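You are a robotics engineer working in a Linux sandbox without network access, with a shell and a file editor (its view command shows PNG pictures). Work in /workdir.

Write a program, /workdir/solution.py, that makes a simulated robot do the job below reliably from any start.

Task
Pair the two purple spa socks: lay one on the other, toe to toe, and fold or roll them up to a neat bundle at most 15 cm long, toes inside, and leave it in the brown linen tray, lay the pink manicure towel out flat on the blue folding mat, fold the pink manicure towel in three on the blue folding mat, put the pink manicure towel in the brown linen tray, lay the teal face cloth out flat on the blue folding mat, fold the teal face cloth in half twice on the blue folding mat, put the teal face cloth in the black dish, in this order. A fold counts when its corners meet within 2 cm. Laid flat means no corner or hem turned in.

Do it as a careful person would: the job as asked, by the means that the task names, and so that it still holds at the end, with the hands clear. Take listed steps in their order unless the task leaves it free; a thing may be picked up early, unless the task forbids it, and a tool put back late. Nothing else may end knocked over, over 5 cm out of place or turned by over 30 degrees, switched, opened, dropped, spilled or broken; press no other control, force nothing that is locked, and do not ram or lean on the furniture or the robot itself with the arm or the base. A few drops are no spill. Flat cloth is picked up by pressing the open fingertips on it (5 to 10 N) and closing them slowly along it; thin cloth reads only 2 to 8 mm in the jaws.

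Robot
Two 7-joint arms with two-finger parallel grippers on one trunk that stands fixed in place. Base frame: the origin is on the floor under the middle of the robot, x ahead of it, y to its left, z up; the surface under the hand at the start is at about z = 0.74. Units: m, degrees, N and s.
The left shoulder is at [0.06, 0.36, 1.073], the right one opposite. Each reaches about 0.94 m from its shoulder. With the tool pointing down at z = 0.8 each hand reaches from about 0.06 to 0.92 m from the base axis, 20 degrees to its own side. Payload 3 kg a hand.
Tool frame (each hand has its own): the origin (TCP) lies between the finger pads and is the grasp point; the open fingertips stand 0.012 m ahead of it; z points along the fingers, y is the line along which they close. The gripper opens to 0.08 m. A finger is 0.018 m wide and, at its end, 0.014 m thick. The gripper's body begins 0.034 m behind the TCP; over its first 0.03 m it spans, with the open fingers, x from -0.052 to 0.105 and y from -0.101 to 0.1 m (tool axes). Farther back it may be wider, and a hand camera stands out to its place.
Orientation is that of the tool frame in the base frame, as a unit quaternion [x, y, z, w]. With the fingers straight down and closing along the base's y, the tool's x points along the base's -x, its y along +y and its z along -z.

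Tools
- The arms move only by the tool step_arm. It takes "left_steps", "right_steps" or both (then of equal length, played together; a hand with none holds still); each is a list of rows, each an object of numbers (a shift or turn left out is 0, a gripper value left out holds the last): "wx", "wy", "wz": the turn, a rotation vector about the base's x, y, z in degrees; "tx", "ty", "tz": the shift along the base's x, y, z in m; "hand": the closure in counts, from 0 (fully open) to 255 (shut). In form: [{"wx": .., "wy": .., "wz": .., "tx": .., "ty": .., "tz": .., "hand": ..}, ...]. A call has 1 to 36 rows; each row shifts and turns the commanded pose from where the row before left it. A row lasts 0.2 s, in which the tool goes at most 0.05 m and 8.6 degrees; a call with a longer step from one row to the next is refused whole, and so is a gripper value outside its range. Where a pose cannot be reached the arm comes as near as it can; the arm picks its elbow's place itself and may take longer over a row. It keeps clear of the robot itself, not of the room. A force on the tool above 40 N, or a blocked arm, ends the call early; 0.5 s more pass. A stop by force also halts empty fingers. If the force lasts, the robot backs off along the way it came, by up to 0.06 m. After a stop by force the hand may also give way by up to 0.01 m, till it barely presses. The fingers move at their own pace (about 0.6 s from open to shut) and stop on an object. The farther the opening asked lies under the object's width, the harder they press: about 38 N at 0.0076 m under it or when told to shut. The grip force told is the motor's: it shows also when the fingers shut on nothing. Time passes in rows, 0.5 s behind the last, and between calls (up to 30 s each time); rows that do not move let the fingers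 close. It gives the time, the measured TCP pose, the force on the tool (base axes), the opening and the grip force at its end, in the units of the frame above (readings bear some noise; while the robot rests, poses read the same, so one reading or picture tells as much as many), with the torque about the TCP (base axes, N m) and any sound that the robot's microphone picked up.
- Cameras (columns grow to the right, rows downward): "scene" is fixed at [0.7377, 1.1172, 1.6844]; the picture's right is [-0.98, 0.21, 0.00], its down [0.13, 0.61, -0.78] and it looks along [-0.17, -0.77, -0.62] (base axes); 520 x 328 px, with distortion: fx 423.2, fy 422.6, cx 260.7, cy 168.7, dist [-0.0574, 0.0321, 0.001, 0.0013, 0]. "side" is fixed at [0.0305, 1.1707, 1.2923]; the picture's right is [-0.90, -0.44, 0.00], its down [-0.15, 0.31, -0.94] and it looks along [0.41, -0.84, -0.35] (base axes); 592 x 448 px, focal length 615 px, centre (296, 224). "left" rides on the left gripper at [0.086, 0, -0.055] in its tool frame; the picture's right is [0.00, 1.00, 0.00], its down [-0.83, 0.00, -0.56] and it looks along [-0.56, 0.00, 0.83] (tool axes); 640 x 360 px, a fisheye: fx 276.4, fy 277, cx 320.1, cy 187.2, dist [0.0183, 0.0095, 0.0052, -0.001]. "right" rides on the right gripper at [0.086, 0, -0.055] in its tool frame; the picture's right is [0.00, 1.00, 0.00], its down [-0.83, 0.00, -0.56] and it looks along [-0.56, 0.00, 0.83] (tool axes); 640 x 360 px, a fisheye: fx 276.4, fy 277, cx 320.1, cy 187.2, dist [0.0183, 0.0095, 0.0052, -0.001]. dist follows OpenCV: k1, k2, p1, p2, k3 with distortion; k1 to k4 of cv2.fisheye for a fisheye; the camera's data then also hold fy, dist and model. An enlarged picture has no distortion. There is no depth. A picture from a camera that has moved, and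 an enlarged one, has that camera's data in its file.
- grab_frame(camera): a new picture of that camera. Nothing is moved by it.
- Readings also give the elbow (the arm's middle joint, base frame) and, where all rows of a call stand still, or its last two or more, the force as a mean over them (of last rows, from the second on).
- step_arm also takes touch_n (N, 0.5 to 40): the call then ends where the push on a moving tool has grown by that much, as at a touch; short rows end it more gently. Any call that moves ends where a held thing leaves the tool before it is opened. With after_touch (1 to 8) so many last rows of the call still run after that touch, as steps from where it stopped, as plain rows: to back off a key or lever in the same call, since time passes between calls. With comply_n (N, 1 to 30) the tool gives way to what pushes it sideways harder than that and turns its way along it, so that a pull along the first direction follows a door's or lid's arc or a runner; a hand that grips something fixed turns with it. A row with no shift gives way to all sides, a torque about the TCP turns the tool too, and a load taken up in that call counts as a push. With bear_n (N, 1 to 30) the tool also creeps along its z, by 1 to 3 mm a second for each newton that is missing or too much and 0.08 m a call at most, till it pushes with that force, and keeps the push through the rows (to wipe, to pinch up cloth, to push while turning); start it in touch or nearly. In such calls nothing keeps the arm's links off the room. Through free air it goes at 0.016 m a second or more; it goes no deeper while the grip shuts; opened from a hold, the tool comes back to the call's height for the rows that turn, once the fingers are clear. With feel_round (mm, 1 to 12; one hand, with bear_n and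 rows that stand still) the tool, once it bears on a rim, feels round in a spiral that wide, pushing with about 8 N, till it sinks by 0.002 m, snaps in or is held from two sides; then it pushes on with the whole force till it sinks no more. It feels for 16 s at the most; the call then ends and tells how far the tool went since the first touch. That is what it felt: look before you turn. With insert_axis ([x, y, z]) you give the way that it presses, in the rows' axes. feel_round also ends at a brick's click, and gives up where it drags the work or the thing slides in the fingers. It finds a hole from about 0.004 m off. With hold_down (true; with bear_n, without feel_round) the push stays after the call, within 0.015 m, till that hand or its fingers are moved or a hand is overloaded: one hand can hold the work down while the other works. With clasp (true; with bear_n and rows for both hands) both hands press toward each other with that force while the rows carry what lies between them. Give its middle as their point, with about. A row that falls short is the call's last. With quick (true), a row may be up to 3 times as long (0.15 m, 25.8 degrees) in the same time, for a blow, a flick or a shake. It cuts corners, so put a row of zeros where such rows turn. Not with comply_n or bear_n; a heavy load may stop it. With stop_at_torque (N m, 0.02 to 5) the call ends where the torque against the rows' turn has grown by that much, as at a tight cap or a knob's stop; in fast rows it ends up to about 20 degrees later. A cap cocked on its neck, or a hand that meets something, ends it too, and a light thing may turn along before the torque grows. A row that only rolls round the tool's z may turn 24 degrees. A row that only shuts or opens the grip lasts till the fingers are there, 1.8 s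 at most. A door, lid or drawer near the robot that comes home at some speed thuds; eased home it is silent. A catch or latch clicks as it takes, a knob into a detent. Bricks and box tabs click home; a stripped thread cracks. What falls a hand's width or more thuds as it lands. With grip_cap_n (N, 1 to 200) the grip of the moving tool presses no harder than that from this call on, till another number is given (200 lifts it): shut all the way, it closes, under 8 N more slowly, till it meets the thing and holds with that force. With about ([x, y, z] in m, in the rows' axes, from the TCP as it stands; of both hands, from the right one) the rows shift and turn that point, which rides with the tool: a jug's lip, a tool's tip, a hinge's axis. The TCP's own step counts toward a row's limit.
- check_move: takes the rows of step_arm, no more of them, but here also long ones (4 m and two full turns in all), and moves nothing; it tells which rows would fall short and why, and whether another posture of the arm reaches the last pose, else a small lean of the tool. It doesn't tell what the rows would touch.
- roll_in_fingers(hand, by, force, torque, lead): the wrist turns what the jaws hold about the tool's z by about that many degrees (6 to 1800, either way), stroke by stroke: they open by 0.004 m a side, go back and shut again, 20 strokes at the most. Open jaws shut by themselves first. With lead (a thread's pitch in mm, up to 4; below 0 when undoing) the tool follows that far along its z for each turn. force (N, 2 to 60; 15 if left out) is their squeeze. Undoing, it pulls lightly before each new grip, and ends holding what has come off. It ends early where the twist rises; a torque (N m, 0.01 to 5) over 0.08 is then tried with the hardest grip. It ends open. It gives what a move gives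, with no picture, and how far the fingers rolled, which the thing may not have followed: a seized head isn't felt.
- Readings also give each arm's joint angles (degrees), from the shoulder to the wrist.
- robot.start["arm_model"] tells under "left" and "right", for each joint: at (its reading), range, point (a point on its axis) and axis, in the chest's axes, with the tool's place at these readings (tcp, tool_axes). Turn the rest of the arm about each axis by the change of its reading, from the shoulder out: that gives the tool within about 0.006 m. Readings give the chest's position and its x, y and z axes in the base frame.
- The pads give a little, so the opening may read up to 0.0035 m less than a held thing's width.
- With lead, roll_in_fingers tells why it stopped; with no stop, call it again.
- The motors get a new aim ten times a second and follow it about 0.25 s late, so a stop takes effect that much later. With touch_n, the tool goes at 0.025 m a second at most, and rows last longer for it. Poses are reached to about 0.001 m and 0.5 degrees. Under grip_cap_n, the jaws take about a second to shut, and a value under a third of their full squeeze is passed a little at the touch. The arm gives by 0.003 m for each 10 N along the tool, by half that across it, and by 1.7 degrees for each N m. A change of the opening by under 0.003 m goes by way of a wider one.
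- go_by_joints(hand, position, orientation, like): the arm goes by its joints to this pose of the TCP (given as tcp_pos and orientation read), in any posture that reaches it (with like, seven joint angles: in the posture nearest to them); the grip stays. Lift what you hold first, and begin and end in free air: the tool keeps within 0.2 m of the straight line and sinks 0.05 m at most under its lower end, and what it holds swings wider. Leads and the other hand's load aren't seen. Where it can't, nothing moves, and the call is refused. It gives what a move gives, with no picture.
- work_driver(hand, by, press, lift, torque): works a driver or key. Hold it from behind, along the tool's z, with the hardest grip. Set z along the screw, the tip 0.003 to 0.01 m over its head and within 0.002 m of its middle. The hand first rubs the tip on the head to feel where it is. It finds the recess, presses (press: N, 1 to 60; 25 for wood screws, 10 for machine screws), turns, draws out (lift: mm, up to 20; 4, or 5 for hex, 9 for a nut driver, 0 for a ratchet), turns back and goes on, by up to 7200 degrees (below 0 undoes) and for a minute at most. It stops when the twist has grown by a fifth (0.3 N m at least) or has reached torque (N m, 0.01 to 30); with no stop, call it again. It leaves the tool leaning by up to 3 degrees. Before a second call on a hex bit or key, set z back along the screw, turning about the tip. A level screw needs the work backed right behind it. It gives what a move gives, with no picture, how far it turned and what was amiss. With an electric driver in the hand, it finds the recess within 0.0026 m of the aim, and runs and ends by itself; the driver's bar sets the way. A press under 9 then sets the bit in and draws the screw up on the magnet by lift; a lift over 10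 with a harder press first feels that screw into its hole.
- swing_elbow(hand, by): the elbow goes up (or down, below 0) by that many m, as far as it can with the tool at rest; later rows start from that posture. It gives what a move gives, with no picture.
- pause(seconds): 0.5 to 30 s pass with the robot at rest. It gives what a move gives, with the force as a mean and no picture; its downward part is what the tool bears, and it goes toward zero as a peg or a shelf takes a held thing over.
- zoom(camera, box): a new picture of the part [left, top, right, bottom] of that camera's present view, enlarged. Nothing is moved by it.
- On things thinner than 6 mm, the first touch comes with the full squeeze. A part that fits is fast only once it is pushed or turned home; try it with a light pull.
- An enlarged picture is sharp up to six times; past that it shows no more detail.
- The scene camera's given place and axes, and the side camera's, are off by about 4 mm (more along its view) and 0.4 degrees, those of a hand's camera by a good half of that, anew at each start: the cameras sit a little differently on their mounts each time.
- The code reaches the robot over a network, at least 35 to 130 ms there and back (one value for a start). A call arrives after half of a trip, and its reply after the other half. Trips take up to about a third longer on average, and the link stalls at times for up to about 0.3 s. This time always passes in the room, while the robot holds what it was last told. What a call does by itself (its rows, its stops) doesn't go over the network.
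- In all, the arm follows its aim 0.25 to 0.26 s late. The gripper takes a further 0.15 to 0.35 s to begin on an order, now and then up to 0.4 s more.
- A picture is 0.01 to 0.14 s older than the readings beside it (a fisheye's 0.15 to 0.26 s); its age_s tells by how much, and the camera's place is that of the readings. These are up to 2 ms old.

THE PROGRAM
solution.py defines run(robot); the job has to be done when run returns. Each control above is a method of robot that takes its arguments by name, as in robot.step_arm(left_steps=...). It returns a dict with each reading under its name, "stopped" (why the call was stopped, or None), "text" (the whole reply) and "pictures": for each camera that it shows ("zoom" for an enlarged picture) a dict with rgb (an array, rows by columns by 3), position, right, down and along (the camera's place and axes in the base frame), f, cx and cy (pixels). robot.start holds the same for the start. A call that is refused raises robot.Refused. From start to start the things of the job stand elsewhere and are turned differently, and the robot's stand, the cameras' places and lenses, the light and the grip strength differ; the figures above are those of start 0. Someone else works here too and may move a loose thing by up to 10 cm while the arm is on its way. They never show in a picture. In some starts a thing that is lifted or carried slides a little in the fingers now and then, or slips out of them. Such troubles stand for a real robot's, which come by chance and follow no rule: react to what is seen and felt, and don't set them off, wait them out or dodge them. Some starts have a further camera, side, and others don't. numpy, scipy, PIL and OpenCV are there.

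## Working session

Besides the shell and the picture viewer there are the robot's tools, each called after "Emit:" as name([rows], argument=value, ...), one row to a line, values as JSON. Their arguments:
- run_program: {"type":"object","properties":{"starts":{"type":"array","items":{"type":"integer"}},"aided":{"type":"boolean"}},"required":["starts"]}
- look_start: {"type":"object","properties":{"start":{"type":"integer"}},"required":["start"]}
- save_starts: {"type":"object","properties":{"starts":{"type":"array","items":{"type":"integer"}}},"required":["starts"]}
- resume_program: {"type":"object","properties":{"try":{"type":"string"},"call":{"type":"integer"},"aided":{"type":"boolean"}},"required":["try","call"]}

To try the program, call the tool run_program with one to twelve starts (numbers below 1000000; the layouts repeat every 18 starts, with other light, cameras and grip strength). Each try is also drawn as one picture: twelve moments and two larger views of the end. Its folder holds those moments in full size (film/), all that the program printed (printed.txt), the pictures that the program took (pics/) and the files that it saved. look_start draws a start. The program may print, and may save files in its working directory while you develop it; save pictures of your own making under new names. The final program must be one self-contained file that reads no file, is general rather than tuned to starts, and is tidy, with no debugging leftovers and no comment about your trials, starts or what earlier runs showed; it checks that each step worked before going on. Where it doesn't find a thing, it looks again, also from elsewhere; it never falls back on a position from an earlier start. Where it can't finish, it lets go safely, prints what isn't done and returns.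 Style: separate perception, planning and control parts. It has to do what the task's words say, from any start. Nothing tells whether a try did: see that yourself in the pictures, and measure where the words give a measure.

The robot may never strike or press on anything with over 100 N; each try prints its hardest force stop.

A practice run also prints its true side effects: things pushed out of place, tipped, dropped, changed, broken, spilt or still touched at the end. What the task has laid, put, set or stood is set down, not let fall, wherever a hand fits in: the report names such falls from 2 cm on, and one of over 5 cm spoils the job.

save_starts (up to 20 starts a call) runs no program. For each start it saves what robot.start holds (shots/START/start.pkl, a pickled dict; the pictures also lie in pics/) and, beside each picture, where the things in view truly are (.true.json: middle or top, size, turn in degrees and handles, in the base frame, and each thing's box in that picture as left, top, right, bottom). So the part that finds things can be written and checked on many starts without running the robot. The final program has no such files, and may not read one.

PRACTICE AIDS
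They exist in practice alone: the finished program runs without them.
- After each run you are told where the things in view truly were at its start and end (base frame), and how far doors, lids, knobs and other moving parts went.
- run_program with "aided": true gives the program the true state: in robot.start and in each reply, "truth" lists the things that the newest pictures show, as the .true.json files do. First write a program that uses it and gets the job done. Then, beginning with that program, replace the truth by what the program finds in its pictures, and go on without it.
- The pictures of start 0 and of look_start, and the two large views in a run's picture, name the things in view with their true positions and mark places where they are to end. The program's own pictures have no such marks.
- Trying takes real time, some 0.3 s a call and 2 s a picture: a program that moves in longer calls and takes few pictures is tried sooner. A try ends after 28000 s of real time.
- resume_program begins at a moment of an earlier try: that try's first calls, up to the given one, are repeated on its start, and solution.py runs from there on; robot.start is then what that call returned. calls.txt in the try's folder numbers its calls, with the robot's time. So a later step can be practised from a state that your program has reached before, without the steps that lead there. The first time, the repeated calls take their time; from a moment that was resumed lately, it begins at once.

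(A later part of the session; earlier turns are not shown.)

```bash
cd /workdir/dev; cat p3_control.py
```

```text
# ======================================================================== control

MOST_ROWS = 36


class Unfinished(Exception):
    """A step of the job that could not be done."""


def closure(opening):
    return int(round(255 * np.clip(1 - opening / FULL_OPENING, 0, 1)))


def shift_row(shift):
    return dict(zip(("tx", "ty", "tz"), map(float, shift)))


def rows_along(poses, most_turn=8.55):
    """The shifts and turns that lead from each pose to the next."""
    rows = []
    for before, after in zip(poses, poses[1:]):
        turn = (after.rotation * before.rotation.inv()).as_rotvec(degrees=True)
        turn *= min(1.0, most_turn / (np.linalg.norm(turn) + 1e-9))
        rows.append(dict(shift_row(after.position - before.position), **dict(zip(("wx", "wy", "wz"), map(float, turn)))))
    return rows


class Arms:
    """Moves the two hands through poses and works their grippers."""

    def __init__(self, robot):
        self.robot = robot
        self.state = dict(robot.start)
        self.home_joints = {hand: list(robot.start[hand + "_joint angles"]) for hand in HANDS}
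        _D["arms"] = self  # DEV

    def position(self, hand):
        return np.array(self.state[hand + "_tcp_pos"], float)

    def rotation(self, hand):
        return Rotation.from_quat(self.state[hand + "_orientation"])

    def opening(self, hand):
        return self.state[hand + "_opening"]

    def push(self, hand):
        return self.state[hand + "_wrist_force"][2]

    def holds(self, hand):
        return 0.0009 < self.opening(hand) < 0.045 and self.state[hand + "_grip_force"] > 2

    def span(self):
        return dist(self.position("left"), self.position("right"))

    def pose(self, hand):
        """The pose that the arm is told to hold: where it is, less what it gives under a push."""
        give = 0.0003 * self.push(hand) if self.push(hand) > 2.5 else 0.0
        return Pose.of(self.position(hand) - [0, 0, give], self.rotation(hand), hand)

    def elbow_lean(self, hand):
        """How far the elbow is to the side of the upright plane through shoulder and wrist."""
        wrist = self.position(hand) - self.rotation(hand).apply([0, 0, 0.207]) - SHOULDER[hand]
        return abs(cross(unit(wrist[:2]), (self.state[hand + "_elbow"] - SHOULDER[hand])[:2]))

    def _step(self, rows, **options):
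        reply = self.robot.step_arm(**{hand + "_steps": r for hand, r in rows.items()}, **options)
        self.state.update(reply)
        if reply["stopped"] and "as was asked" not in reply["stopped"]: note("stopped:", reply["stopped"][:130])  # DEV
        trace(self)  # DEV
        return not reply["stopped"]

    def _from_here(self, paths):
        return {hand: [self.pose(hand)] + (path if isinstance(path, list) else [path]) for hand, path in paths.items()}

    def can_follow(self, paths):
        """Whether the arms would get through these poses."""
        paths = self._from_here(paths)
        rows = {hand + "_steps": rows_along([paths[hand][0]] + track, 180)
                for hand, track in interpolate(paths, 0.12, 30).items()}
        try:
            reply = self.robot.check_move(**rows)
        except self.robot.Refused:
            note("check refused")  # DEV
            return False
        if "every row" not in reply["text"]: note("check", reply["text"][:150], len(next(iter(rows.values()))))  # DEV
        return not any("would fall short" in key for key in reply)

    def move(self, paths, speed=0.24, opening=None, settle=0, **options):
        """Take each hand through its poses, in step with the other; True if all arrive."""
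        paths = self._from_here(paths)
        rows = {hand: rows_along([paths[hand][0]] + track) + [{}] * settle
                for hand, track in interpolate(paths, speed * ROW_TIME).items()}
        for hand, width in (opening or {}).items():
            rows[hand][0]["hand"] = closure(width)
        for first in range(0, len(next(iter(rows.values()))), MOST_ROWS):
            if not self._step({hand: r[first:first + MOST_ROWS] for hand, r in rows.items()}, **options):
                return False

        def arrived():
            return all(dist(self.position(hand), path[-1].position) < 0.01 for hand, path in paths.items())

        if not arrived():
            self._step({hand: [{}] * 2 for hand in paths})
            note("lag", {h: (self.position(h) - p[-1].position).round(3) for h, p in paths.items()}, {h: (p[-1].as_vector().round(2), round(stretch(h, p[-1]), 3)) for h, p in paths.items()})  # DEV
        return arrived()

    def route(self, poses):
        """Paths over the things on the table to these poses; a hand with none goes to rest."""
        crowded = dist(self.position("left")[:2], self.position("right")[:2]) < 0.38
        paths = {}
        for hand in HANDS:
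            here, there = self.pose(hand), poses.get(hand) or rest_pose(hand)
            first, last = (pose.at_height(max(pose.position[2], TRAVEL_Z)) for pose in (here, there))
            stops = [first] + [first.shifted([0.03, 0.12 * SIDE[hand], 0.03])] * crowded
            stops += [stops[-1].towards(last, 0.5), last]
            paths[hand] = [within_reach(hand, pose) for pose in stops] + [there]
        return paths

    def travel(self, poses, opening=None, settle=0):
        """Go to these poses with empty hands; if the arms get stuck, try again from rest."""
        if self.move(self.route(poses), opening=opening, settle=settle):
            return True
        self.withdraw()
        return self.move(self.route(poses), opening=opening, settle=settle)

    def withdraw(self):
        """Bring the hands to rest one at a time, by the joints where the straight way is barred."""
        for hand in HANDS + HANDS:
            rest = rest_pose(hand)
            if dist(self.position(hand), rest.position) < 0.01:
                continue
            path = {hand: self.route({})[hand]}
            if self.can_follow(path) and self.move(path):
                continue
            self.lift([hand], max(TRAVEL_Z - self.position(hand)[2], 0.01))
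            self._go_by_joints(hand, rest)

    def _go_by_joints(self, hand, pose):
        """Go to a pose in free air, in the posture nearest to the one at the start."""
        with suppress(self.robot.Refused):
            self.state.update(self.robot.go_by_joints(hand=hand, position=pose.position.tolist(), like=self.home_joints[hand],
                                                      orientation=pose.rotation.as_quat().tolist()))
        note("by joints", hand, self.state[hand + "_joint angles"], round(self.elbow_lean(hand), 3))  # DEV

    def straighten(self):
        """Bring an elbow that has drifted to the side upright again, and untwist the upper arm."""
        for hand in HANDS:
            if self.elbow_lean(hand) > 0.11 and abs(self.state[hand + "_joint angles"][2]) < 85:
                note("elbow", hand, round(self.elbow_lean(hand), 3), self.state[hand + "_joint angles"])  # DEV
                with suppress(self.robot.Refused):
                    self.state.update(self.robot.swing_elbow(hand=hand, by=0.25))
            if abs(self.state[hand + "_joint angles"][2]) >= 85:
                note("twisted", hand, round(self.elbow_lean(hand), 3), self.state[hand + "_joint angles"])  # DEV
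                self._go_by_joints(hand, self.pose(hand))

    def lift(self, hands, by=0.06):
        return self.move(hover({hand: self.pose(hand) for hand in hands}, by))

    def work_jaws(self, openings, shifts, rows, **options):
        """Open or close the jaws evenly while the hands shift."""
        steps = {hand: [dict(shift_row(np.asarray(shifts[hand]) / rows), hand=closure(width))
                        for width in np.linspace(self.opening(hand), opening, rows + 1)[1:]]
                 for hand, opening in openings.items()}
        return self._step(steps, **options)

    def press(self, hands, force):
        """Creep down till the fingertips bear on what lies under them."""
        for rows in (6, 5, 5, 5):
            self._step({hand: [{}] * rows for hand in hands}, bear_n=force)
            if all(self.push(hand) > 0.6 * force for hand in hands):
                return True
        return False

    def pinch(self, grips, force):
        """Press the open fingertips on the cloth and sweep the outer ones up to the inner ones."""
        self.press(grips, force)
        rows = int(max(grip.opening for grip in grips.values()) / 0.008)
        for _ in range(3):
            shifts = {hand: at(-grip.outward * max(grip.one_sided * (self.opening(hand) - 0.004), 0.002) / 2, 0) for hand, grip in grips.items()}
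            if self.work_jaws(dict.fromkeys(grips, 0.0), shifts, rows, bear_n=force):
                break
            rows = 2
        if any(self.state[hand + "_grip_force"] < 15 for hand in grips):
            self._step({hand: [{}] * 2 for hand in grips})
        note("pinch", {h: (round(float(self.position(h)[2]), 4), self.opening(h), self.state[h + "_grip_force"], self.push(h)) for h in grips})  # DEV
        return all(self.holds(hand) for hand in grips)

    def pull_taut(self, widest):
        """Draw the two hands apart till the cloth between them is taut."""
        apart = unit(self.position("left") - self.position("right"))
        count = int(np.clip((widest - self.span()) / 0.006, 1, MOST_ROWS - 1))
        self._step({hand: [shift_row(apart * step * SIDE[hand]) for step in [0.003] * count + [-0.004]] for hand in HANDS},
                   touch_n=3.0, after_touch=1)

    def carry(self, paths, speed, settle=0):
        """Move with cloth in the hands; if that fails, set it down and return False."""
        if self.move(paths, speed, settle=settle) and all(self.holds(hand) for hand in paths):
            return True
        self.set_down(list(paths))
        return False

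    def set_down(self, hands):
        """Lower what the hands hold till it lies on something, and let go."""
        if any(self.holds(hand) for hand in hands):
            for height, options in ((0.83, {}), (0.775, {"touch_n": 4.0})):
                self.move({hand: within_reach(hand, self.pose(hand).at_height(min(height, self.position(hand)[2] - 0.001)))
                           for hand in hands}, 0.15, **options)
        self.let_go(hands)

    def let_go(self, hands, opening=0.045):
        self.work_jaws(dict.fromkeys(hands, opening), dict.fromkeys(hands, [0, 0, 0.004]), 3)
        self.lift(hands)

    def smooth_off(self, hands, way, opening):
        """Let go with the fingertips on the cloth, so that the outer one smooths the pinched end out."""
        self._step({hand: [{}] * 3 for hand in hands}, bear_n=3.0)
        self.work_jaws(dict.fromkeys(hands, opening), dict.fromkeys(hands, at(way * (opening / 2 - 0.003), 0)), 4)
        self.lift(hands)

    def slip_off(self, hands, way, by=0.045, opening=0.06):
        """Let go just above the table while moving on, so that the hem runs out of the fingers."""
        self.work_jaws(dict.fromkeys(hands, opening), dict.fromkeys(hands, at(way * by, 0)), 5)
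        self.move({hand: self.pose(hand).shifted(at(way * 0.004, 0.002)) for hand in hands}, settle=1)
        self.lift(hands, 0.05)

    def sweep_off(self, hands, way):
        """Let go of a folded flap and brush its edge over, that way."""
        if V.get("spy"): spy("side", self.position(hands[0]) - [0, 0, 0.01], 0.09, "rel0")  # DEV
        self.work_jaws(dict.fromkeys(hands, 0.05), dict.fromkeys(hands, at(way * 0.015, 0.003)), 3)
        if V.get("spy"): spy("side", self.position(hands[0]) - at(way * 0.015, 0.013), 0.09, "rel1")  # DEV
        self.move({hand: [within_reach(hand, self.pose(hand).shifted(at(way * ahead, up)), 6.0)
                          for ahead, up in ((0.008, 0.012), (0.045, 0.018), (0.05, 0.07))] for hand in hands}, 0.1)


class Eyes:
    """Takes the hands' cameras to the things and remembers where they were seen."""

    SEARCH = [np.array(place) for place in ((0.45, -0.2), (0.75, -0.2), (0.5, 0.35), (0.75, 0.2), (0.45, -0.5),
                                            (0.75, -0.5), (0.35, 0.1), (0.75, 0.5))]

    def __init__(self, robot, arms):
        self.robot, self.arms = robot, arms
        self.lenses = {}
        self.offsets = dict.fromkeys(HANDS, 0.0)
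        self.windows = {}       # for each thing the middle and the half size of the place to look at
        self.mat = None

    def _picture(self, hand, box=None):
        if box is None:
            picture = self.lenses[hand] = self.robot.grab_frame(camera=hand)["pictures"][hand]
        else:
            reply = self.robot.zoom(camera=hand, box=box)
            picture = reply["pictures"]["zoom"]
            _D["truth"] = reply.get("truth")  # DEV
        return dict(picture, position=picture["position"] - picture["along"] * self.offsets[hand] / picture["along"][2])

    def _close_picture(self, hand, points):
        """An enlarged picture from a hand's camera that takes in these points."""
        position, rotation = self.arms.position(hand), self.arms.rotation(hand)
        axes = rotation.apply(CAMERA_AXES_IN_TOOL)
        lens = dict(self.lenses.get(hand) or self._picture(hand), position=position + rotation.apply(CAMERA_IN_TOOL),
                    right=axes[0], down=axes[1], along=axes[2])
        u, v = project(lens, points)
        rows, cols = lens["rgb"].shape[:2]
        return self._picture(hand, [int(np.clip(u.min(), 0, cols - 40)), int(np.clip(v.min(), 0, rows - 40)),
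                                    int(np.clip(u.max(), 40, cols)), int(np.clip(v.max(), 40, rows))])

    def _go_and_look(self, hand, pose):
        self.arms.travel({hand: pose}, opening={hand: FULL_OPENING}, settle=3)

    def _look_at(self, middle, half, z):
        """Look down on a part of the table from two places."""
        hand = nearer_hand(middle + Y * 0.22)
        grid = Grid(middle, half, 0.001)
        border = grid.points(z)[::20, ::20].reshape(-1, 3)
        poses = view_poses(hand, middle, float(np.clip(max(half[0] / 0.46, half[1] / 0.7), 0.28, 0.5)))
        pictures = []
        for pose in poses:
            self._go_and_look(hand, pose)
            pictures.insert(0, self._close_picture(hand, border))
        self.arms.straighten()
        return hand, grid, pictures

    def expect(self, thing, points, margin=0.05):
        """Note that a thing should now lie around these points."""
        low, high = np.min(points, 0), np.max(points, 0)
        self.windows[thing] = (low + high) / 2, np.minimum((high - low) / 2 + margin, [0.23, 0.34])

    def locate(self, thing):
        """Find a thing in a wide picture from above: where it was last seen, or else all over the table."""
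        places = ([self.windows[thing][0]] if thing in self.windows else []) + self.SEARCH
        recentred = 0
        while places:
            place = places.pop(0)
            hand = nearer_hand(place)
            self._go_and_look(hand, view_poses(hand, place, 0.48)[1])
            picture, shapes = self._picture(hand), []
            dump("wide", picture)  # DEV
            for other in THINGS:
                if other is not thing and other in self.windows:
                    continue
                found = find_thing(picture, other, self.mat)[:2 if other is SOCKS else 1]
                if found and other is MAT:
                    self.mat = found[0]
                if found and self.mat is not None:
                    self.expect(other, np.vstack([shape.box for shape in found]), 0.06)
                    shapes = found if other is thing else shapes
            if shapes and thing.rigid and dist(shapes[0].centre, place) > 0.2 and recentred < 2:
                places.insert(0, shapes[0].centre)
                recentred += 1
            elif shapes:
                return shapes[0]
        raise Unfinished("the " + thing.name + " could not be found")

    def find_mat(self):
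        """Find the mat, and use it to tell how high the camera that looks at it really is."""
        self.locate(MAT)
        hand, grid, pictures = self._look_at(self.mat.centre, np.array([0.2, 0.29]), MAT_Z)
        self.offsets[hand] += camera_offset(pictures, grid)
        note("offset", hand, self.offsets[hand], self.mat.centre, self.mat.length, self.mat.width)  # DEV
        return self.mat

    def watch(self, thing):
        """The cloths of a thing seen from close by, the largest first."""
        cloths = []
        for attempt in range(4):
            if thing not in self.windows or (attempt and not cloths):
                self.locate(thing)
            _, grid, pictures = self._look_at(*self.windows[thing], thing.z)
            dump(thing.colour, (pictures, *self.windows[thing], thing.z))  # DEV
            cloths = see_cloths(pictures, grid, thing.z, thing.colour)
            whole = all(cloth.whole for cloth in cloths)
            if cloths:
                self.expect(thing, np.vstack([cloth.shape.outline for cloth in cloths]), 0.045 if whole else 0.09)
                if (whole and cloths[0].is_measured) or attempt == 3:
                    report(thing, cloths)  # DEV
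                    return cloths
            note("cut off")  # DEV
        raise Unfinished("the " + thing.name + " could not be seen")

    def shift_of(self, hand, thing, points):
        """How far a thing has been moved, as a hand just above it sees it."""
        picture = self._picture(hand)
        shift = displacement(picture, thing, points, self.mat)
        if thing.rigid or shift.any(): dump("near" + thing.colour, (picture, points))  # DEV
        return shift
```

```bash
cd /workdir/dev; cat p4_job.py; cat r12.py
```

```text
# ======================================================================== the job

LONGEST_BUNDLE = 0.148


class Task:
    """What the steps of the job share: the arms, the eyes and taking hold of cloth."""

    def __init__(self, arms, eyes, thing):
        self.arms, self.eyes, self.thing = arms, eyes, thing
        self.chance = np.random.default_rng(0)
        self.cloths = []
        self.found_moved = False

    def watch(self, stereo=True):
        self.cloths = self.eyes.watch(self.thing, stereo)
        return self.cloths[0]

    def take(self, grips, poses, force=7.0, thinnest=0.0):
        """Pinch at these grips, unless the cloth was moved meanwhile; True if every hand has a hold."""
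        hands = list(poses)
        if not self.arms.travel(hover(poses), opening={hand: grips[hand].opening for hand in hands}, settle=1):
            return False
        points = np.vstack([cloth.surface for cloth in self.cloths])
        shift = self.eyes.shift_of(hands[0], self.thing, points)
        self.found_moved = shift.any() and not self.found_moved
        if self.found_moved:
            self.eyes.expect(self.thing, points[:, :2] + shift, 0.07)
            return False
        if (self.arms.move(poses) and self.arms.pinch(grips, force)
                and all(self.arms.opening(hand) > thinnest for hand in hands)):
            return True
        self.arms.let_go(hands, max(grip.opening for grip in grips.values()))
        return False

    def take_one(self, hand, grip, turn=0.0, **options):
        return self.take({hand: grip}, {hand: grip.pose_for(hand, turn)}, **options)

    def choose_pair(self, first, second, onward=lambda hand, grip, pose: []):
        """The grips and poses with which both arms get to two grips and on from there, or None."""
        for grips, poses in pair_options(first, second):
            route = self.arms.route(hover(poses))
            if self.arms.can_follow({hand: route[hand] + [poses[hand]] + onward(hand, grips[hand], poses[hand])
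                                     for hand in HANDS}):
                return grips, poses
        note("no option", first.point, second.point)  # DEV
        return None

    def container_shift(self, hand, container, shape):
        """How far the container under a hand has been moved since it was seen."""
        return self.eyes.shift_of(hand, container, np.c_[shape.points, np.full(len(shape.points), container.z)])


class SockTask(Task):
    """Pairs the socks where they lie, folds them up and puts the bundle in the tray."""

    HAND = "left"

    def steps(self):
        for _ in range(3):
            yield "pair the two purple spa socks"
            pair = self.pair_up()
            yield "fold the socks up to a bundle"
            if self.fold_toes_in(pair) and self.fold_up(pair):
                yield "put the bundle in the brown linen tray"
                if self.stow(-pair.leg):
                    return
            self.eyes.locate(SOCKS)
        raise Unfinished("the socks did not stay in a bundle")

    def pair_up(self):
        """Move one sock onto the other, first its cuff and then its toe; returns the lower sock."""
        base = None
        for _ in range(12):
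            tag("pairing")  # DEV
            self.watch()
            shapes = [cloth.shape for cloth in self.cloths]
            socks = [sock for sock in map(fit_sock, shapes) if sock]
            note("socks", [(round(c.shape.area, 4), round(c.level(50), 4)) for c in self.cloths], len(socks))  # DEV
            if len(socks) == 2 and socks[0].lies_like(socks[1]):
                top, base = sorted(socks, key=lambda sock: sock.heel @ socks[0].heel_side)
                self.move_end(top.cuff, top.leg, top.toe, base.cuff + base.leg * 0.008, base.leg, base, 0.045)
                continue
            if base is None or not covers(shapes, base):
                base = socks[0] if socks else None
            loose = part_beside(shapes, base) if base else None
            note("loose", loose and loose.area)  # DEV
            if base and len(shapes) == 1 and (loose is None or loose.area < 0.12 * base.shape.area):
                return base
            if loose is not None and len(shapes) == 1:
                toe, foot = loose_end(loose, base.cuff)
                if abs(dist(toe, base.cuff) - dist(base.toe, base.cuff)) < 0.06 and dist(toe, base.toe) > 0.05:
                    self.move_end(toe, foot if foot @ base.foot > 0.5 else base.foot, base.cuff, base.toe, base.foot, base, 0.052)
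                    continue
            self.lay_out(loose or shapes[-1], base)
            self.eyes.locate(SOCKS)
        raise Unfinished("the socks could not be laid on one another")

    def move_end(self, tip, outward, anchor, goal, goal_outward, base, opening):
        """Lay one end of the upper sock on that of the lower one."""
        grip, turn = Grip.at_edge(tip, outward, TABLE_Z + LAYER, opening), turn_between(outward, goal_outward)
        if self.take_one(self.HAND, grip, turn):
            start = self.arms.pose(self.HAND)
            end = Pose(at(goal - goal_outward * dist(tip, grip.point), TABLE_Z + FINGERTIP + 0.011), start.yaw + turn)
            if self.arms.carry({self.HAND: sock_swing(self.HAND, start, end, anchor, base.heel_side)}, 0.16):
                self.arms.smooth_off([self.HAND], goal_outward, opening + 0.005)

    def lay_out(self, shape, base):
        """Pick a sock up by an end and lay it stretched out beside the other one."""
        sock, mat = fit_sock(shape), self.eyes.mat
        tip, outward = (sock.toe, sock.foot) if sock else loose_end(shape, base.heel if base else shape.middle)
        hand = "left" if tip[1] > mat.centre[1] - mat.length / 2 else "right"
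        end, way, foot = sock_lane(hand, mat, base, [cloth.shape for cloth in self.cloths if cloth.shape is not shape])
        if sock and base and sock.bend != base.bend:
            foot = -foot
        cloth = min(self.cloths, key=lambda c: np.linalg.norm(c.shape.outline - tip, axis=1).min())
        grip = Grip.at_edge(tip, outward, max(cloth.height_near(tip - outward * 0.03), TABLE_Z + LAYER), 0.055)
        turn = turn_between(outward, foot)
        note("lay out", tip, outward, end, way, turn)  # DEV
        if self.take_one(hand, grip, turn):
            start = self.arms.pose(hand)
            path = [Pose(stop, start.yaw + turn) for stop in trail(end, way, 0.30, TABLE_Z)]
            path = [within_reach(hand, pose) for pose in [start.at_height(1.05)] + path]
            if self.arms.carry({hand: path[:2]}, 0.2, settle=3) and self.arms.carry({hand: path[2:]}, 0.15):
                self.arms.slip_off([hand], way)
            self.eyes.expect(SOCKS, [end, end - way * 0.35], 0.2)

    def fold_over(self, grip, target, way, top, thinnest):
        """Pinch one end of the pair and fold it over to a target, where that end points that way."""
        turn = turn_between(grip.outward, -way)
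        if self.take_one(self.HAND, grip, turn, thinnest=thinnest):
            start = self.arms.pose(self.HAND)
            end = Pose(at(target, top + FINGERTIP + 0.004), start.yaw + turn)
            if self.arms.carry({self.HAND: fold_arc(self.HAND, start, end)}, 0.14):
                self.arms.sweep_off([self.HAND], way)

    def span_along(self, pair):
        """From where to where the socks reach along the leg, counted from the heel."""
        run = (np.vstack([cloth.surface for cloth in self.cloths])[:, :2] - pair.heel) @ pair.leg
        return np.percentile(run, [0.1, 99.9])

    def fold_toes_in(self, pair):
        """Fold both feet over the heels onto the legs."""
        for _ in range(3):
            grip = Grip.at_edge(pair.toe, pair.foot, TABLE_Z + 2 * LAYER, 0.062)
            self.fold_over(grip, pair.heel + pair.leg * (dist(grip.point, pair.heel) - 0.03), pair.leg, TABLE_Z + 0.01, 0.0)
            tag("half")  # DEV
            shape = self.watch().shape
            note("half", shape.length, shape.width, self.span_along(pair))  # DEV
            if len(self.cloths) == 1 and shape.length < 0.26 and shape.width < 0.14:
                return True
            pair = fit_sock(shape)
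            if pair is None or len(self.cloths) > 1:
                break
        return False

    def fold_up(self, pair):
        """Fold the heels over onto the cuffs, which covers the toes."""
        for thinnest in (0.0062, 0.0062, 0.0, 0.0):
            low, high = self.span_along(pair)
            middle = self.cloths[0].shape.middle
            heel = middle - pair.leg * ((middle - pair.heel) @ pair.leg)
            grip = Grip.at_edge(heel + pair.leg * low, -pair.leg, TABLE_Z + 0.015, 0.065)
            target = heel + pair.leg * (high - V.get("cuffs", 0.035))
            self.fold_over(grip, target, pair.leg, max(self.cloths[0].height_near(target), TABLE_Z + 0.012) + 0.012, thinnest)
            tag("bundle")  # DEV
            self.watch()
            if self.is_bundle():
                return True
            if self.cloths[0].shape.length < 0.19:
                break
        return False

    def is_bundle(self):
        cloth = self.cloths[0]
        note("bundle", len(self.cloths), cloth.shape.length, cloth.shape.width, cloth.shape.diameter, cloth.level(50), cloth.level(95))  # DEV
        return len(self.cloths) == 1 and cloth.shape.length <= LONGEST_BUNDLE

    def stow(self, spine):
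        """Carry the bundle, whose last fold faces the way spine, into the tray."""
        for _ in range(6):
            tray = self.eyes.locate(TRAY)
            note("clearance", tray.clearance(self.cloths[0].surface[:, :2]))  # DEV
            if tray.clearance(self.cloths[0].surface[:, :2]) > 0:
                return True
            spine = turned(spine, self.carry_bundle(tray, spine))
            tag("moved")  # DEV
            self.watch()
            if not self.is_bundle():
                break
        return False

    def carry_bundle(self, tray, spine):
        """Bring the bundle to the tray, or to the mat if no hand reaches both; returns by how much it was turned."""
        arms, cloth = self.arms, self.cloths[0]
        grip = bundle_grip(cloth, spine)
        hand, goal, to_tray = bundle_route(grip, tray, self.eyes.mat)
        turn = wrap(heading(tray.axis) - heading(spine), 0, 90)
        if not self.take_one(hand, grip, thinnest=0.0075):
            return 0.0
        start = arms.pose(hand).at_height(TRAVEL_Z + 0.02)
        place = goal + turned(start.xy - cloth.shape.centre, turn) * V.get("lead", 0.6)
        above = Pose(at(place, start.position[2]), start.yaw + turn)
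        self.eyes.expect(SOCKS, [place, start.xy], 0.13)
        if arms.carry({hand: [within_reach(hand, start.towards(above, share)) for share in (0, 0.5, 1)]}, 0.16, settle=1):
            spy("scene", arms.position(hand) - [0, 0, 0.04], 0.13, "carried")  # DEV
            if to_tray:
                place = place + self.container_shift(hand, TRAY, tray)
            self.eyes.expect(SOCKS, [place], 0.13)
            if arms.carry({hand: within_reach(hand, above.moved_to(place, FLOOR_Z + FINGERTIP + 0.014), 8.0)}, 0.08):
                note("down", arms.push(hand), goal)  # DEV
                arms.let_go([hand], 0.07)
        return turn


class LinenTask(Task):
    """Lays a cloth out flat on the mat, folds it and puts it in a container."""

    def __init__(self, arms, eyes, thing, folds, container):
        super().__init__(arms, eyes, thing)
        self.folds, self.container = folds, container

    def steps(self):
        for _ in range(3):
            yield "lay the %s out flat" % self.thing.name
            outline = self.lay_flat()
            yield "fold the " + self.thing.name
            for fold in self.folds:
                outline = outline and self.fold(outline, fold)
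            if outline:
                yield "put the %s in the %s" % (self.thing.name, self.container.name)
                if self.stow(outline):
                    return
        raise Unfinished("the %s did not stay folded" % self.thing.name)

    def lay_flat(self):
        """Work on the cloth till it lies flat and square on the mat; returns its outline."""
        linen, mat = self.thing, self.eyes.mat
        place, laid_way, shares = place_on_mat(mat, linen), None, []
        for _ in range(18):
            cloth = self.watch()
            outline = fit_outline(cloth.shape)
            shares.append(cloth.shape.area / (linen.length * linen.width))
            square = cloth.shape.side_towards(mat.axis)[0] @ mat.axis > 0.95 and (
                linen.length == linen.width or abs(cloth.shape.axis @ mat.axis) > 0.9)
            if is_flat(cloth, outline, linen) and square:
                note("off place", outline.middle - place, mat.clearance(outline.corners))  # DEV
                if mat.clearance(outline.corners) > 0.002:
                    return outline
                way = mat.side_towards(place - outline.middle - 0.6 * mat.axis * ((place - outline.middle) @ mat.axis))[0]
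                if self.stroke(outline, way, (place - outline.middle) @ way):
                    continue
            elif shares[-1] > 0.86 and outline.stray < 0.03 and laid_way is not None:
                way, laid_way = -laid_way, None
                if self.stroke(outline, way, 0.035):
                    continue
            stuck = len(shares) > 3 and shares[-1] < 0.8 and max(shares[-3:]) < shares[-4] + 0.03
            laid_way = self.open_up(cloth, place, stuck and len(shares) % 2 == 0)
        raise Unfinished("the %s would not lie flat" % linen.name)

    def open_up(self, cloth, place, afresh):
        """Spread the cloth by a hem if one shows, or else unfurl it; returns the way it was spread."""
        corners = find_corners(cloth)
        hems = [hem for hem in rate_hems(cloth.shape, corners, self.thing)
                if hem[0] > 0.04 and max(hem[1].point[0], hem[2].point[0]) < 0.76]
        folded = cloth.shape.area < 0.55 * self.thing.length * self.thing.width and fit_outline(cloth.shape).stray < 0.012
        for _, a, b in sorted(hems, key=lambda hem: -hem[0] * self.chance.uniform(0.8, 1.2))[:0 if afresh or folded else 3]:
            across = perp(unit(b.point - a.point))
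            outward = -across * np.sign(across @ (cloth.shape.middle - a.point))
            choice = self.choose_pair(*(corner_grip(cloth, corner, outward, 0.055) for corner in (a, b)))
            if choice:
                tag("spread")  # DEV
                return self.spread(*choice, place) if self.take(*choice) else None
        tag("unfurled")  # DEV
        if folded or not corners or (afresh and self.chance.random() < 0.5):
            top = cloth.height_near(cloth.shape.middle, 0.02)
            outward = direction(self.chance.uniform(0, 360))
            tag("plucked")  # DEV
            self.unfurl(Grip(cloth.true_place(cloth.shape.middle, top) - outward * 0.02, outward, top, 0.045), place, V.get("pluck", 2.5))
        else:
            corner = max(corners, key=lambda c: c.likeness + 0.2 * (c.angle < 110) + 0.2 * self.chance.random()
                         - 4 * max(0, c.point[0] - 0.74))
            grip = corner_grip(cloth, corner, -corner.inward, 0.06)
            self.unfurl(replace(grip, point=grip.point + corner.inward * self.chance.uniform(0.012, 0.025)), place, 7.0)
        return None

    def unfurl(self, grip, place, force):
        """Lift the cloth by one point so that it falls open, and trail it across the mat."""
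        hand = "left" if grip.point[1] > -0.1 or (grip.point[0] < 0.6 and grip.point[1] > -0.2) else "right"
        way, hang = -SIDE[hand] * Y, self.thing.diagonal - 0.06
        turn = turn_between(grip.outward, way) + self.chance.uniform(-30, 30)
        if self.take_one(hand, grip, turn, force=force):
            start = self.arms.pose(hand)
            stops = trail(place + way * min(hang / 2 - 0.02, 0.16), way, hang, MAT_Z)
            path = [within_reach(hand, pose) for pose in [start.at_height(1.02)] + [Pose(stop, start.yaw + turn) for stop in stops]]
            self.eyes.expect(self.thing, self.eyes.mat.box, 0.03)
            if self.arms.carry({hand: path[:2]}, 0.24, settle=1) and self.arms.carry({hand: path[2:]}, 0.2):
                self.arms.slip_off([hand], way)

    def spread(self, grips, poses, place):
        """Lift the hem that both hands hold, stretch it and lay the cloth down behind it."""
        arms, yaw = self.arms, poses["left"].yaw
        side = np.sign(perp(direction(yaw)) @ grips["left"].outward)
        middle = at(0.15 * (poses["left"].xy + poses["right"].xy) + 0.7 * (place + X * 0.04), 0.94)
        yaw += np.clip(-90 - yaw, -30, 30)
        self.eyes.expect(self.thing, self.eyes.mat.box, 0.03)
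        if not arms.carry(by_hand([hover({hand: arms.pose(hand) for hand in HANDS}), hand_pair(middle, arms.span() - 0.004, yaw)]), 0.24):
            return None
        arms.pull_taut(self.thing.length - 0.005)
        options = list(laying_options(self.thing, place, middle, yaw, arms.span(), side, grips["left"].opening))
        way, swing, laying = next((option for option in options if arms.can_follow(by_hand(option[1] + option[2]))), options[-1])
        note("laying", round(arms.span(), 3), round(yaw), way.round())  # DEV
        if not (arms.carry(by_hand(swing), 0.24, settle=1) and arms.carry(by_hand(laying), 0.16)):
            return None
        arms.slip_off(HANDS, way)
        return way

    def stroke(self, outline, way, by):
        """Press on the hem that faces that way and draw it outward, which smooths the cloth and moves it."""
        a, b, c, d = outline.facing(way)
        outward, inset = unit(a + b - c - d), unit(b - a) * 0.03
        pull = at(outward * by, 0)
        choice = self.choose_pair(*(Grip(point - outward * 0.05, outward, MAT_Z + LAYER, 0.02) for point in (a + inset, b - inset)),
                                  onward=lambda hand, grip, pose: [pose.shifted(pull)])
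        if not choice or not self.arms.travel(hover(choice[1]), opening=dict.fromkeys(HANDS, 0.02)):
            return False
        tag("stroked")  # DEV
        if self.arms.move(choice[1]) and self.arms.press(HANDS, 3.0):
            self.arms.move({hand: self.arms.pose(hand).shifted(pull) for hand in HANDS}, 0.04, bear_n=3.0)
        self.arms.lift(HANDS)
        self.eyes.expect(self.thing, outline.corners + pull[:2])
        return True

    def fold(self, outline, fold):
        """Make one fold; returns the new outline, or None if the fold went wrong."""
        for _ in range(4):
            wanted = fold.sides_after(outline)
            self.turn_flap(outline, fold)
            tag("fold")  # DEV
            before, outline = outline, fit_outline(self.watch().shape)
            sides = Outline(outline.facing(fold.way), 0).sides
            note("fold", (sides - wanted).round(4), "stray %.4f" % outline.stray, "top %.4f %.4f" % (self.cloths[0].level(50), self.cloths[0].level(97)))  # DEV
            if outline.stray < 0.02 and np.abs(sides - wanted).max() < V.get("tol", 0.03):
                return outline
            if outline.stray > before.stray + 0.012 or abs(outline.sides.sum() - before.sides.sum()) > 0.04:
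                break
        return None

    def turn_flap(self, outline, fold):
        cloth, moves = self.cloths[0], dict(fold.moves(outline))

        def arc(hand, grip, start):
            top = max(cloth.height_near(moves[grip]) - 0.002, grip.height) + fold.layers * LAYER
            lean = outward_lean(start.yaw, dist(*moves.values())) if fold.hands == 2 else 0.0
            return fold_arc(hand, start, Pose(at(moves[grip], top + FINGERTIP + 0.006), start.yaw + fold.skew, lean))

        if fold.hands == 2:
            choice = self.choose_pair(*moves, onward=arc)
        else:
            hand, (grip,) = nearer_hand(outline.middle), moves
            choice = {hand: grip}, {hand: grip.pose_for(hand)}
        if choice and self.take(*choice, thinnest=0.0032 * fold.layers):
            grips = choice[0]
            if self.arms.carry({hand: arc(hand, grip, self.arms.pose(hand)) for hand, grip in grips.items()}, 0.12):
                self.arms.sweep_off(list(grips), -next(iter(grips.values())).outward)

    def stow(self, outline):
        """Bring the folded cloth into its container; True if it lies there still folded."""
        folded = np.sort(outline.sides)
        for _ in range(5):
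            container = self.eyes.locate(self.container)
            note("clearance", container.clearance(outline.corners))  # DEV
            if container.clearance(outline.corners) > 0:
                return True
            (self.tow_in if self.container is TRAY else self.lift_in)(outline, container)
            tag("stowed")  # DEV
            outline = fit_outline(self.watch().shape)
            note("stowed", (np.sort(outline.sides) - folded).round(4), "stray %.4f" % outline.stray)  # DEV
            spy("scene", at(outline.middle, 0.76), 0.17, "stowed_s")  # DEV
            if outline.stray > 0.025 or np.abs(np.sort(outline.sides) - folded).max() > V.get("tol", 0.03):
                break
        return False

    def tow_in(self, outline, tray):
        """Tow the towel by one end over the rim into the half of the tray that is still free."""
        hand, shape = "right", self.cloths[0].shape
        way, goal = towel_place(tray)
        inside = tray.clearance(outline.middle) > 0
        lead = shape.axis * np.sign(shape.axis @ (goal - outline.middle if inside else X + way))
        way = way * np.sign(way @ lead) if inside else way
        a, b, c, d = outline.facing(lead)
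        grip = Grip.at_edge((a + b) / 2, unit(a + b - c - d), MAT_Z + 0.022, 0.06)
        turn = turn_between(grip.outward, way)
        if not self.take_one(hand, grip, turn, thinnest=0.007):
            return
        start, height = self.arms.pose(hand), MAT_Z + FINGERTIP + 0.075
        end = goal + way * (shape.length / 2 - dist(grip.point, (a + b) / 2) + V.get("tow", 0.0))
        rim = goal - way * 0.16 + X * 0.02
        first = start.moved_to(start.xy - grip.outward * 0.025, height)
        if not inside:
            if not self.arms.carry({hand: [first] + towing_path(first, grip.outward, [rim], height)}, 0.1, settle=1):
                return
            shift = self.container_shift(hand, TRAY, tray)
            spy("scene", self.arms.position(hand) - [0, -0.08, 0.04], 0.2, "carried")  # DEV
            end, goal, first = end + shift, goal + shift, self.arms.pose(hand)
        last = Pose(at(end, FLOOR_Z + FINGERTIP + 0.034), start.yaw + turn)
        self.eyes.expect(self.thing, [goal], 0.17)
        if self.arms.carry({hand: [first, last.moved_to(end - way * 0.05, height), last]}, 0.1):
            self.arms.slip_off([hand], way, 0.012, 0.05)

    def lift_in(self, outline, dish):
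        self.carry_quarter(outline, dish.centre, dish, V["carry"])


def carry_quarter(self,outline,goal,dish,style):
    arms=self.arms; hand='right'; mid=outline.middle
    a,b,c,d=outline.facing(X)   # a: far,-y ; b: far,+y ; c: near,+y ; d: near,-y
    ax=heading(dish.axis) if dish is not None else heading(b-a)
    top=MAT_Z+0.022
    if style.startswith('mid'):
        out={'midx':unit(c+d-a-b),'midy':unit(a+d-b-c),'midd':unit(d-b)}[style]; ctr=mid+(unit(d-b)*0.015 if style=='midd' else 0)
        g=Grip(ctr-out*0.04,out,top,0.08,0,False)
    elif style=='corner': g=Grip.at_edge(d-unit(d-b)*0.012,unit(d-b),top,0.06,8)
    elif style=='spine': g=Grip.at_edge((a+b)/2,unit(a+b-c-d),top,0.06,3)
    elif style=='side': g=Grip.at_edge((a+d)/2,unit(a+d-b-c),top,0.06,8)
    turn=wrap(ax-heading(b-a),0,90)
    if style in('spine','side') and dish is not None: turn=wrap(ax-heading(g.outward),turn_between(g.outward,goal-mid),90)
    note('CARRY',style,round(turn))
    if not self.take_one(hand,g,turn,thinnest=0.0): return False
    S=arms.pose(hand); way=turned(g.outward,turn); floor=FLOOR_Z+FINGERTIP
    self.eyes.expect(self.thing,[goal],0.15)
    if style.startswith('mid'):
        end=goal+turned(S.xy-mid,turn); z=0.85
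        E=Pose(at(end,z),S.yaw+turn)
        if not arms.carry({hand:[S.at_height(z),within_reach(hand,E)]},0.12,settle=1): return False
        spy('scene',arms.position(hand)-[0,0,0.04],0.13,'carried')
        if dish is not None: self.container_shift(hand,DISH,dish)
        arms.carry({hand:within_reach(hand,E.at_height(S.position[2]+0.008),6)},0.06)
        arms._step({hand:[{}]*3},bear_n=2.5)
        arms.work_jaws({hand:0.08},{hand:[0,0,0.002]},6); arms.lift([hand]); return True
    end=goal+turned(g.point-mid,turn)
    if style=='corner':
        hang=0.125; z=0.77+hang+0.04
        T=[within_reach(hand,Pose(p,S.yaw+turn)) for p in trail(end,way,hang,FLOOR_Z+0.008,0.0)]
        if not arms.carry({hand:[S.moved_to(S.xy-g.outward*hang*0.7,z),within_reach(hand,T[0].at_height(z))]},0.12,settle=1): return False
        spy('scene',arms.position(hand)-[0,0,0.06],0.13,'carried')
        if dish is not None: self.container_shift(hand,DISH,dish)
        T[-1]=T[-1].raised(-0.012)
        arms.carry({hand:T},0.08); arms.slip_off([hand],way,0.015,0.05); return True
    z=MAT_Z+FINGERTIP+0.06; F=S.moved_to(S.xy-g.outward*0.015,z)
    path=[F]+[Pose(at(F.xy+(end-way*0.05-F.xy)*k,z),S.yaw+turn*min(1,1.5*k)) for k in (0.33,0.66,1)]
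    if not arms.carry({hand:[within_reach(hand,p,6) for p in path]},0.1,settle=1): return False
    spy('scene',arms.position(hand)-[0,0,0.03],0.13,'carried')
    if dish is not None: self.container_shift(hand,DISH,dish)
    arms.carry({hand:within_reach(hand,Pose(at(end,floor+0.026),S.yaw+turn),6)},0.08); arms.slip_off([hand],way,0.012,0.05); return True
LinenTask.carry_quarter=carry_quarter
STYLES=['midx','midy','midd','corner','spine','side']
def face_trial(arms,eyes,k):
    t=LinenTask(arms,eyes,FACE_CLOTH,None,DISH); V['tol']=0.04
    for cycle in range(2):
        skew=(-4.0,0.0,-2.5)[(k+cycle)%3]; V['pluck']=(2.0,3.5)[k%2]
        o=t.lay_flat(); note('FLAT',skew)
        for f in (Fold(Y,1.0,0.0,1,2,skew),Fold(X,1.0,0.0,2,1)): o=o and t.fold(o,f)
        if not o: continue
        note('RESULT folded skew',skew,spread_of(_D['T'][0]))
        for j in range(3):
            style=STYLES[(k+cycle*3+j*2+(j==2))%6]; dish=eyes.locate(DISH) if j==2 else None
            way={'spine':X,'side':-Y}.get(style,Y if o.middle[1]<eyes.mat.centre[1] else -Y)
            goal=dish.centre if j==2 else o.middle+way*0.09
            before=spread_of(_D['T'][0]); ok=t.carry_quarter(o,goal,dish,style); tag(style)
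            o=fit_outline(t.watch().shape); note('RESULT carry',style,'dish' if j==2 else 'mat',ok,before,spread_of(_D['T'][0]),o.sides.round(3),(o.middle-goal).round(3),dish and round(dish.clearance(o.corners),3))
            if spread_of(_D['T'][0])>0.07: break
        if arms.state['clock']>420: break
_w=Task.watch
def _watch(self,stereo=True):
    if self.arms.state['clock']>540: raise RuntimeError('time cap')
    return _w(self,stereo)
Task.watch=_watch
def run(robot):
    arms=Arms(robot); eyes=Eyes(robot,arms); s=startno(); FACE=[1,3,5,7,9,13,15,17]
    try:
        eyes.find_mat()
        if s in FACE: face_trial(arms,eyes,FACE.index(s))
        else:
            V.update({0:dict(bundle='spine'),2:dict(bundle='across',direct=0),4:dict(bundle='spine',bite=0.015),12:dict(bundle='across')}[s])
            for t in (SockTask(arms,eyes,SOCKS),LinenTask(arms,eyes,TOWEL,TOWEL_FOLDS,TRAY)):
                try:
                    for n,step in enumerate(t.steps()):
                        note('STEP',step)
                        if n>=3 and arms.state['clock']>400: break
                except Unfinished as e: note('UNFINISHED',e)
    except Exception: note(traceback.format_exc())
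    arms.withdraw()
```

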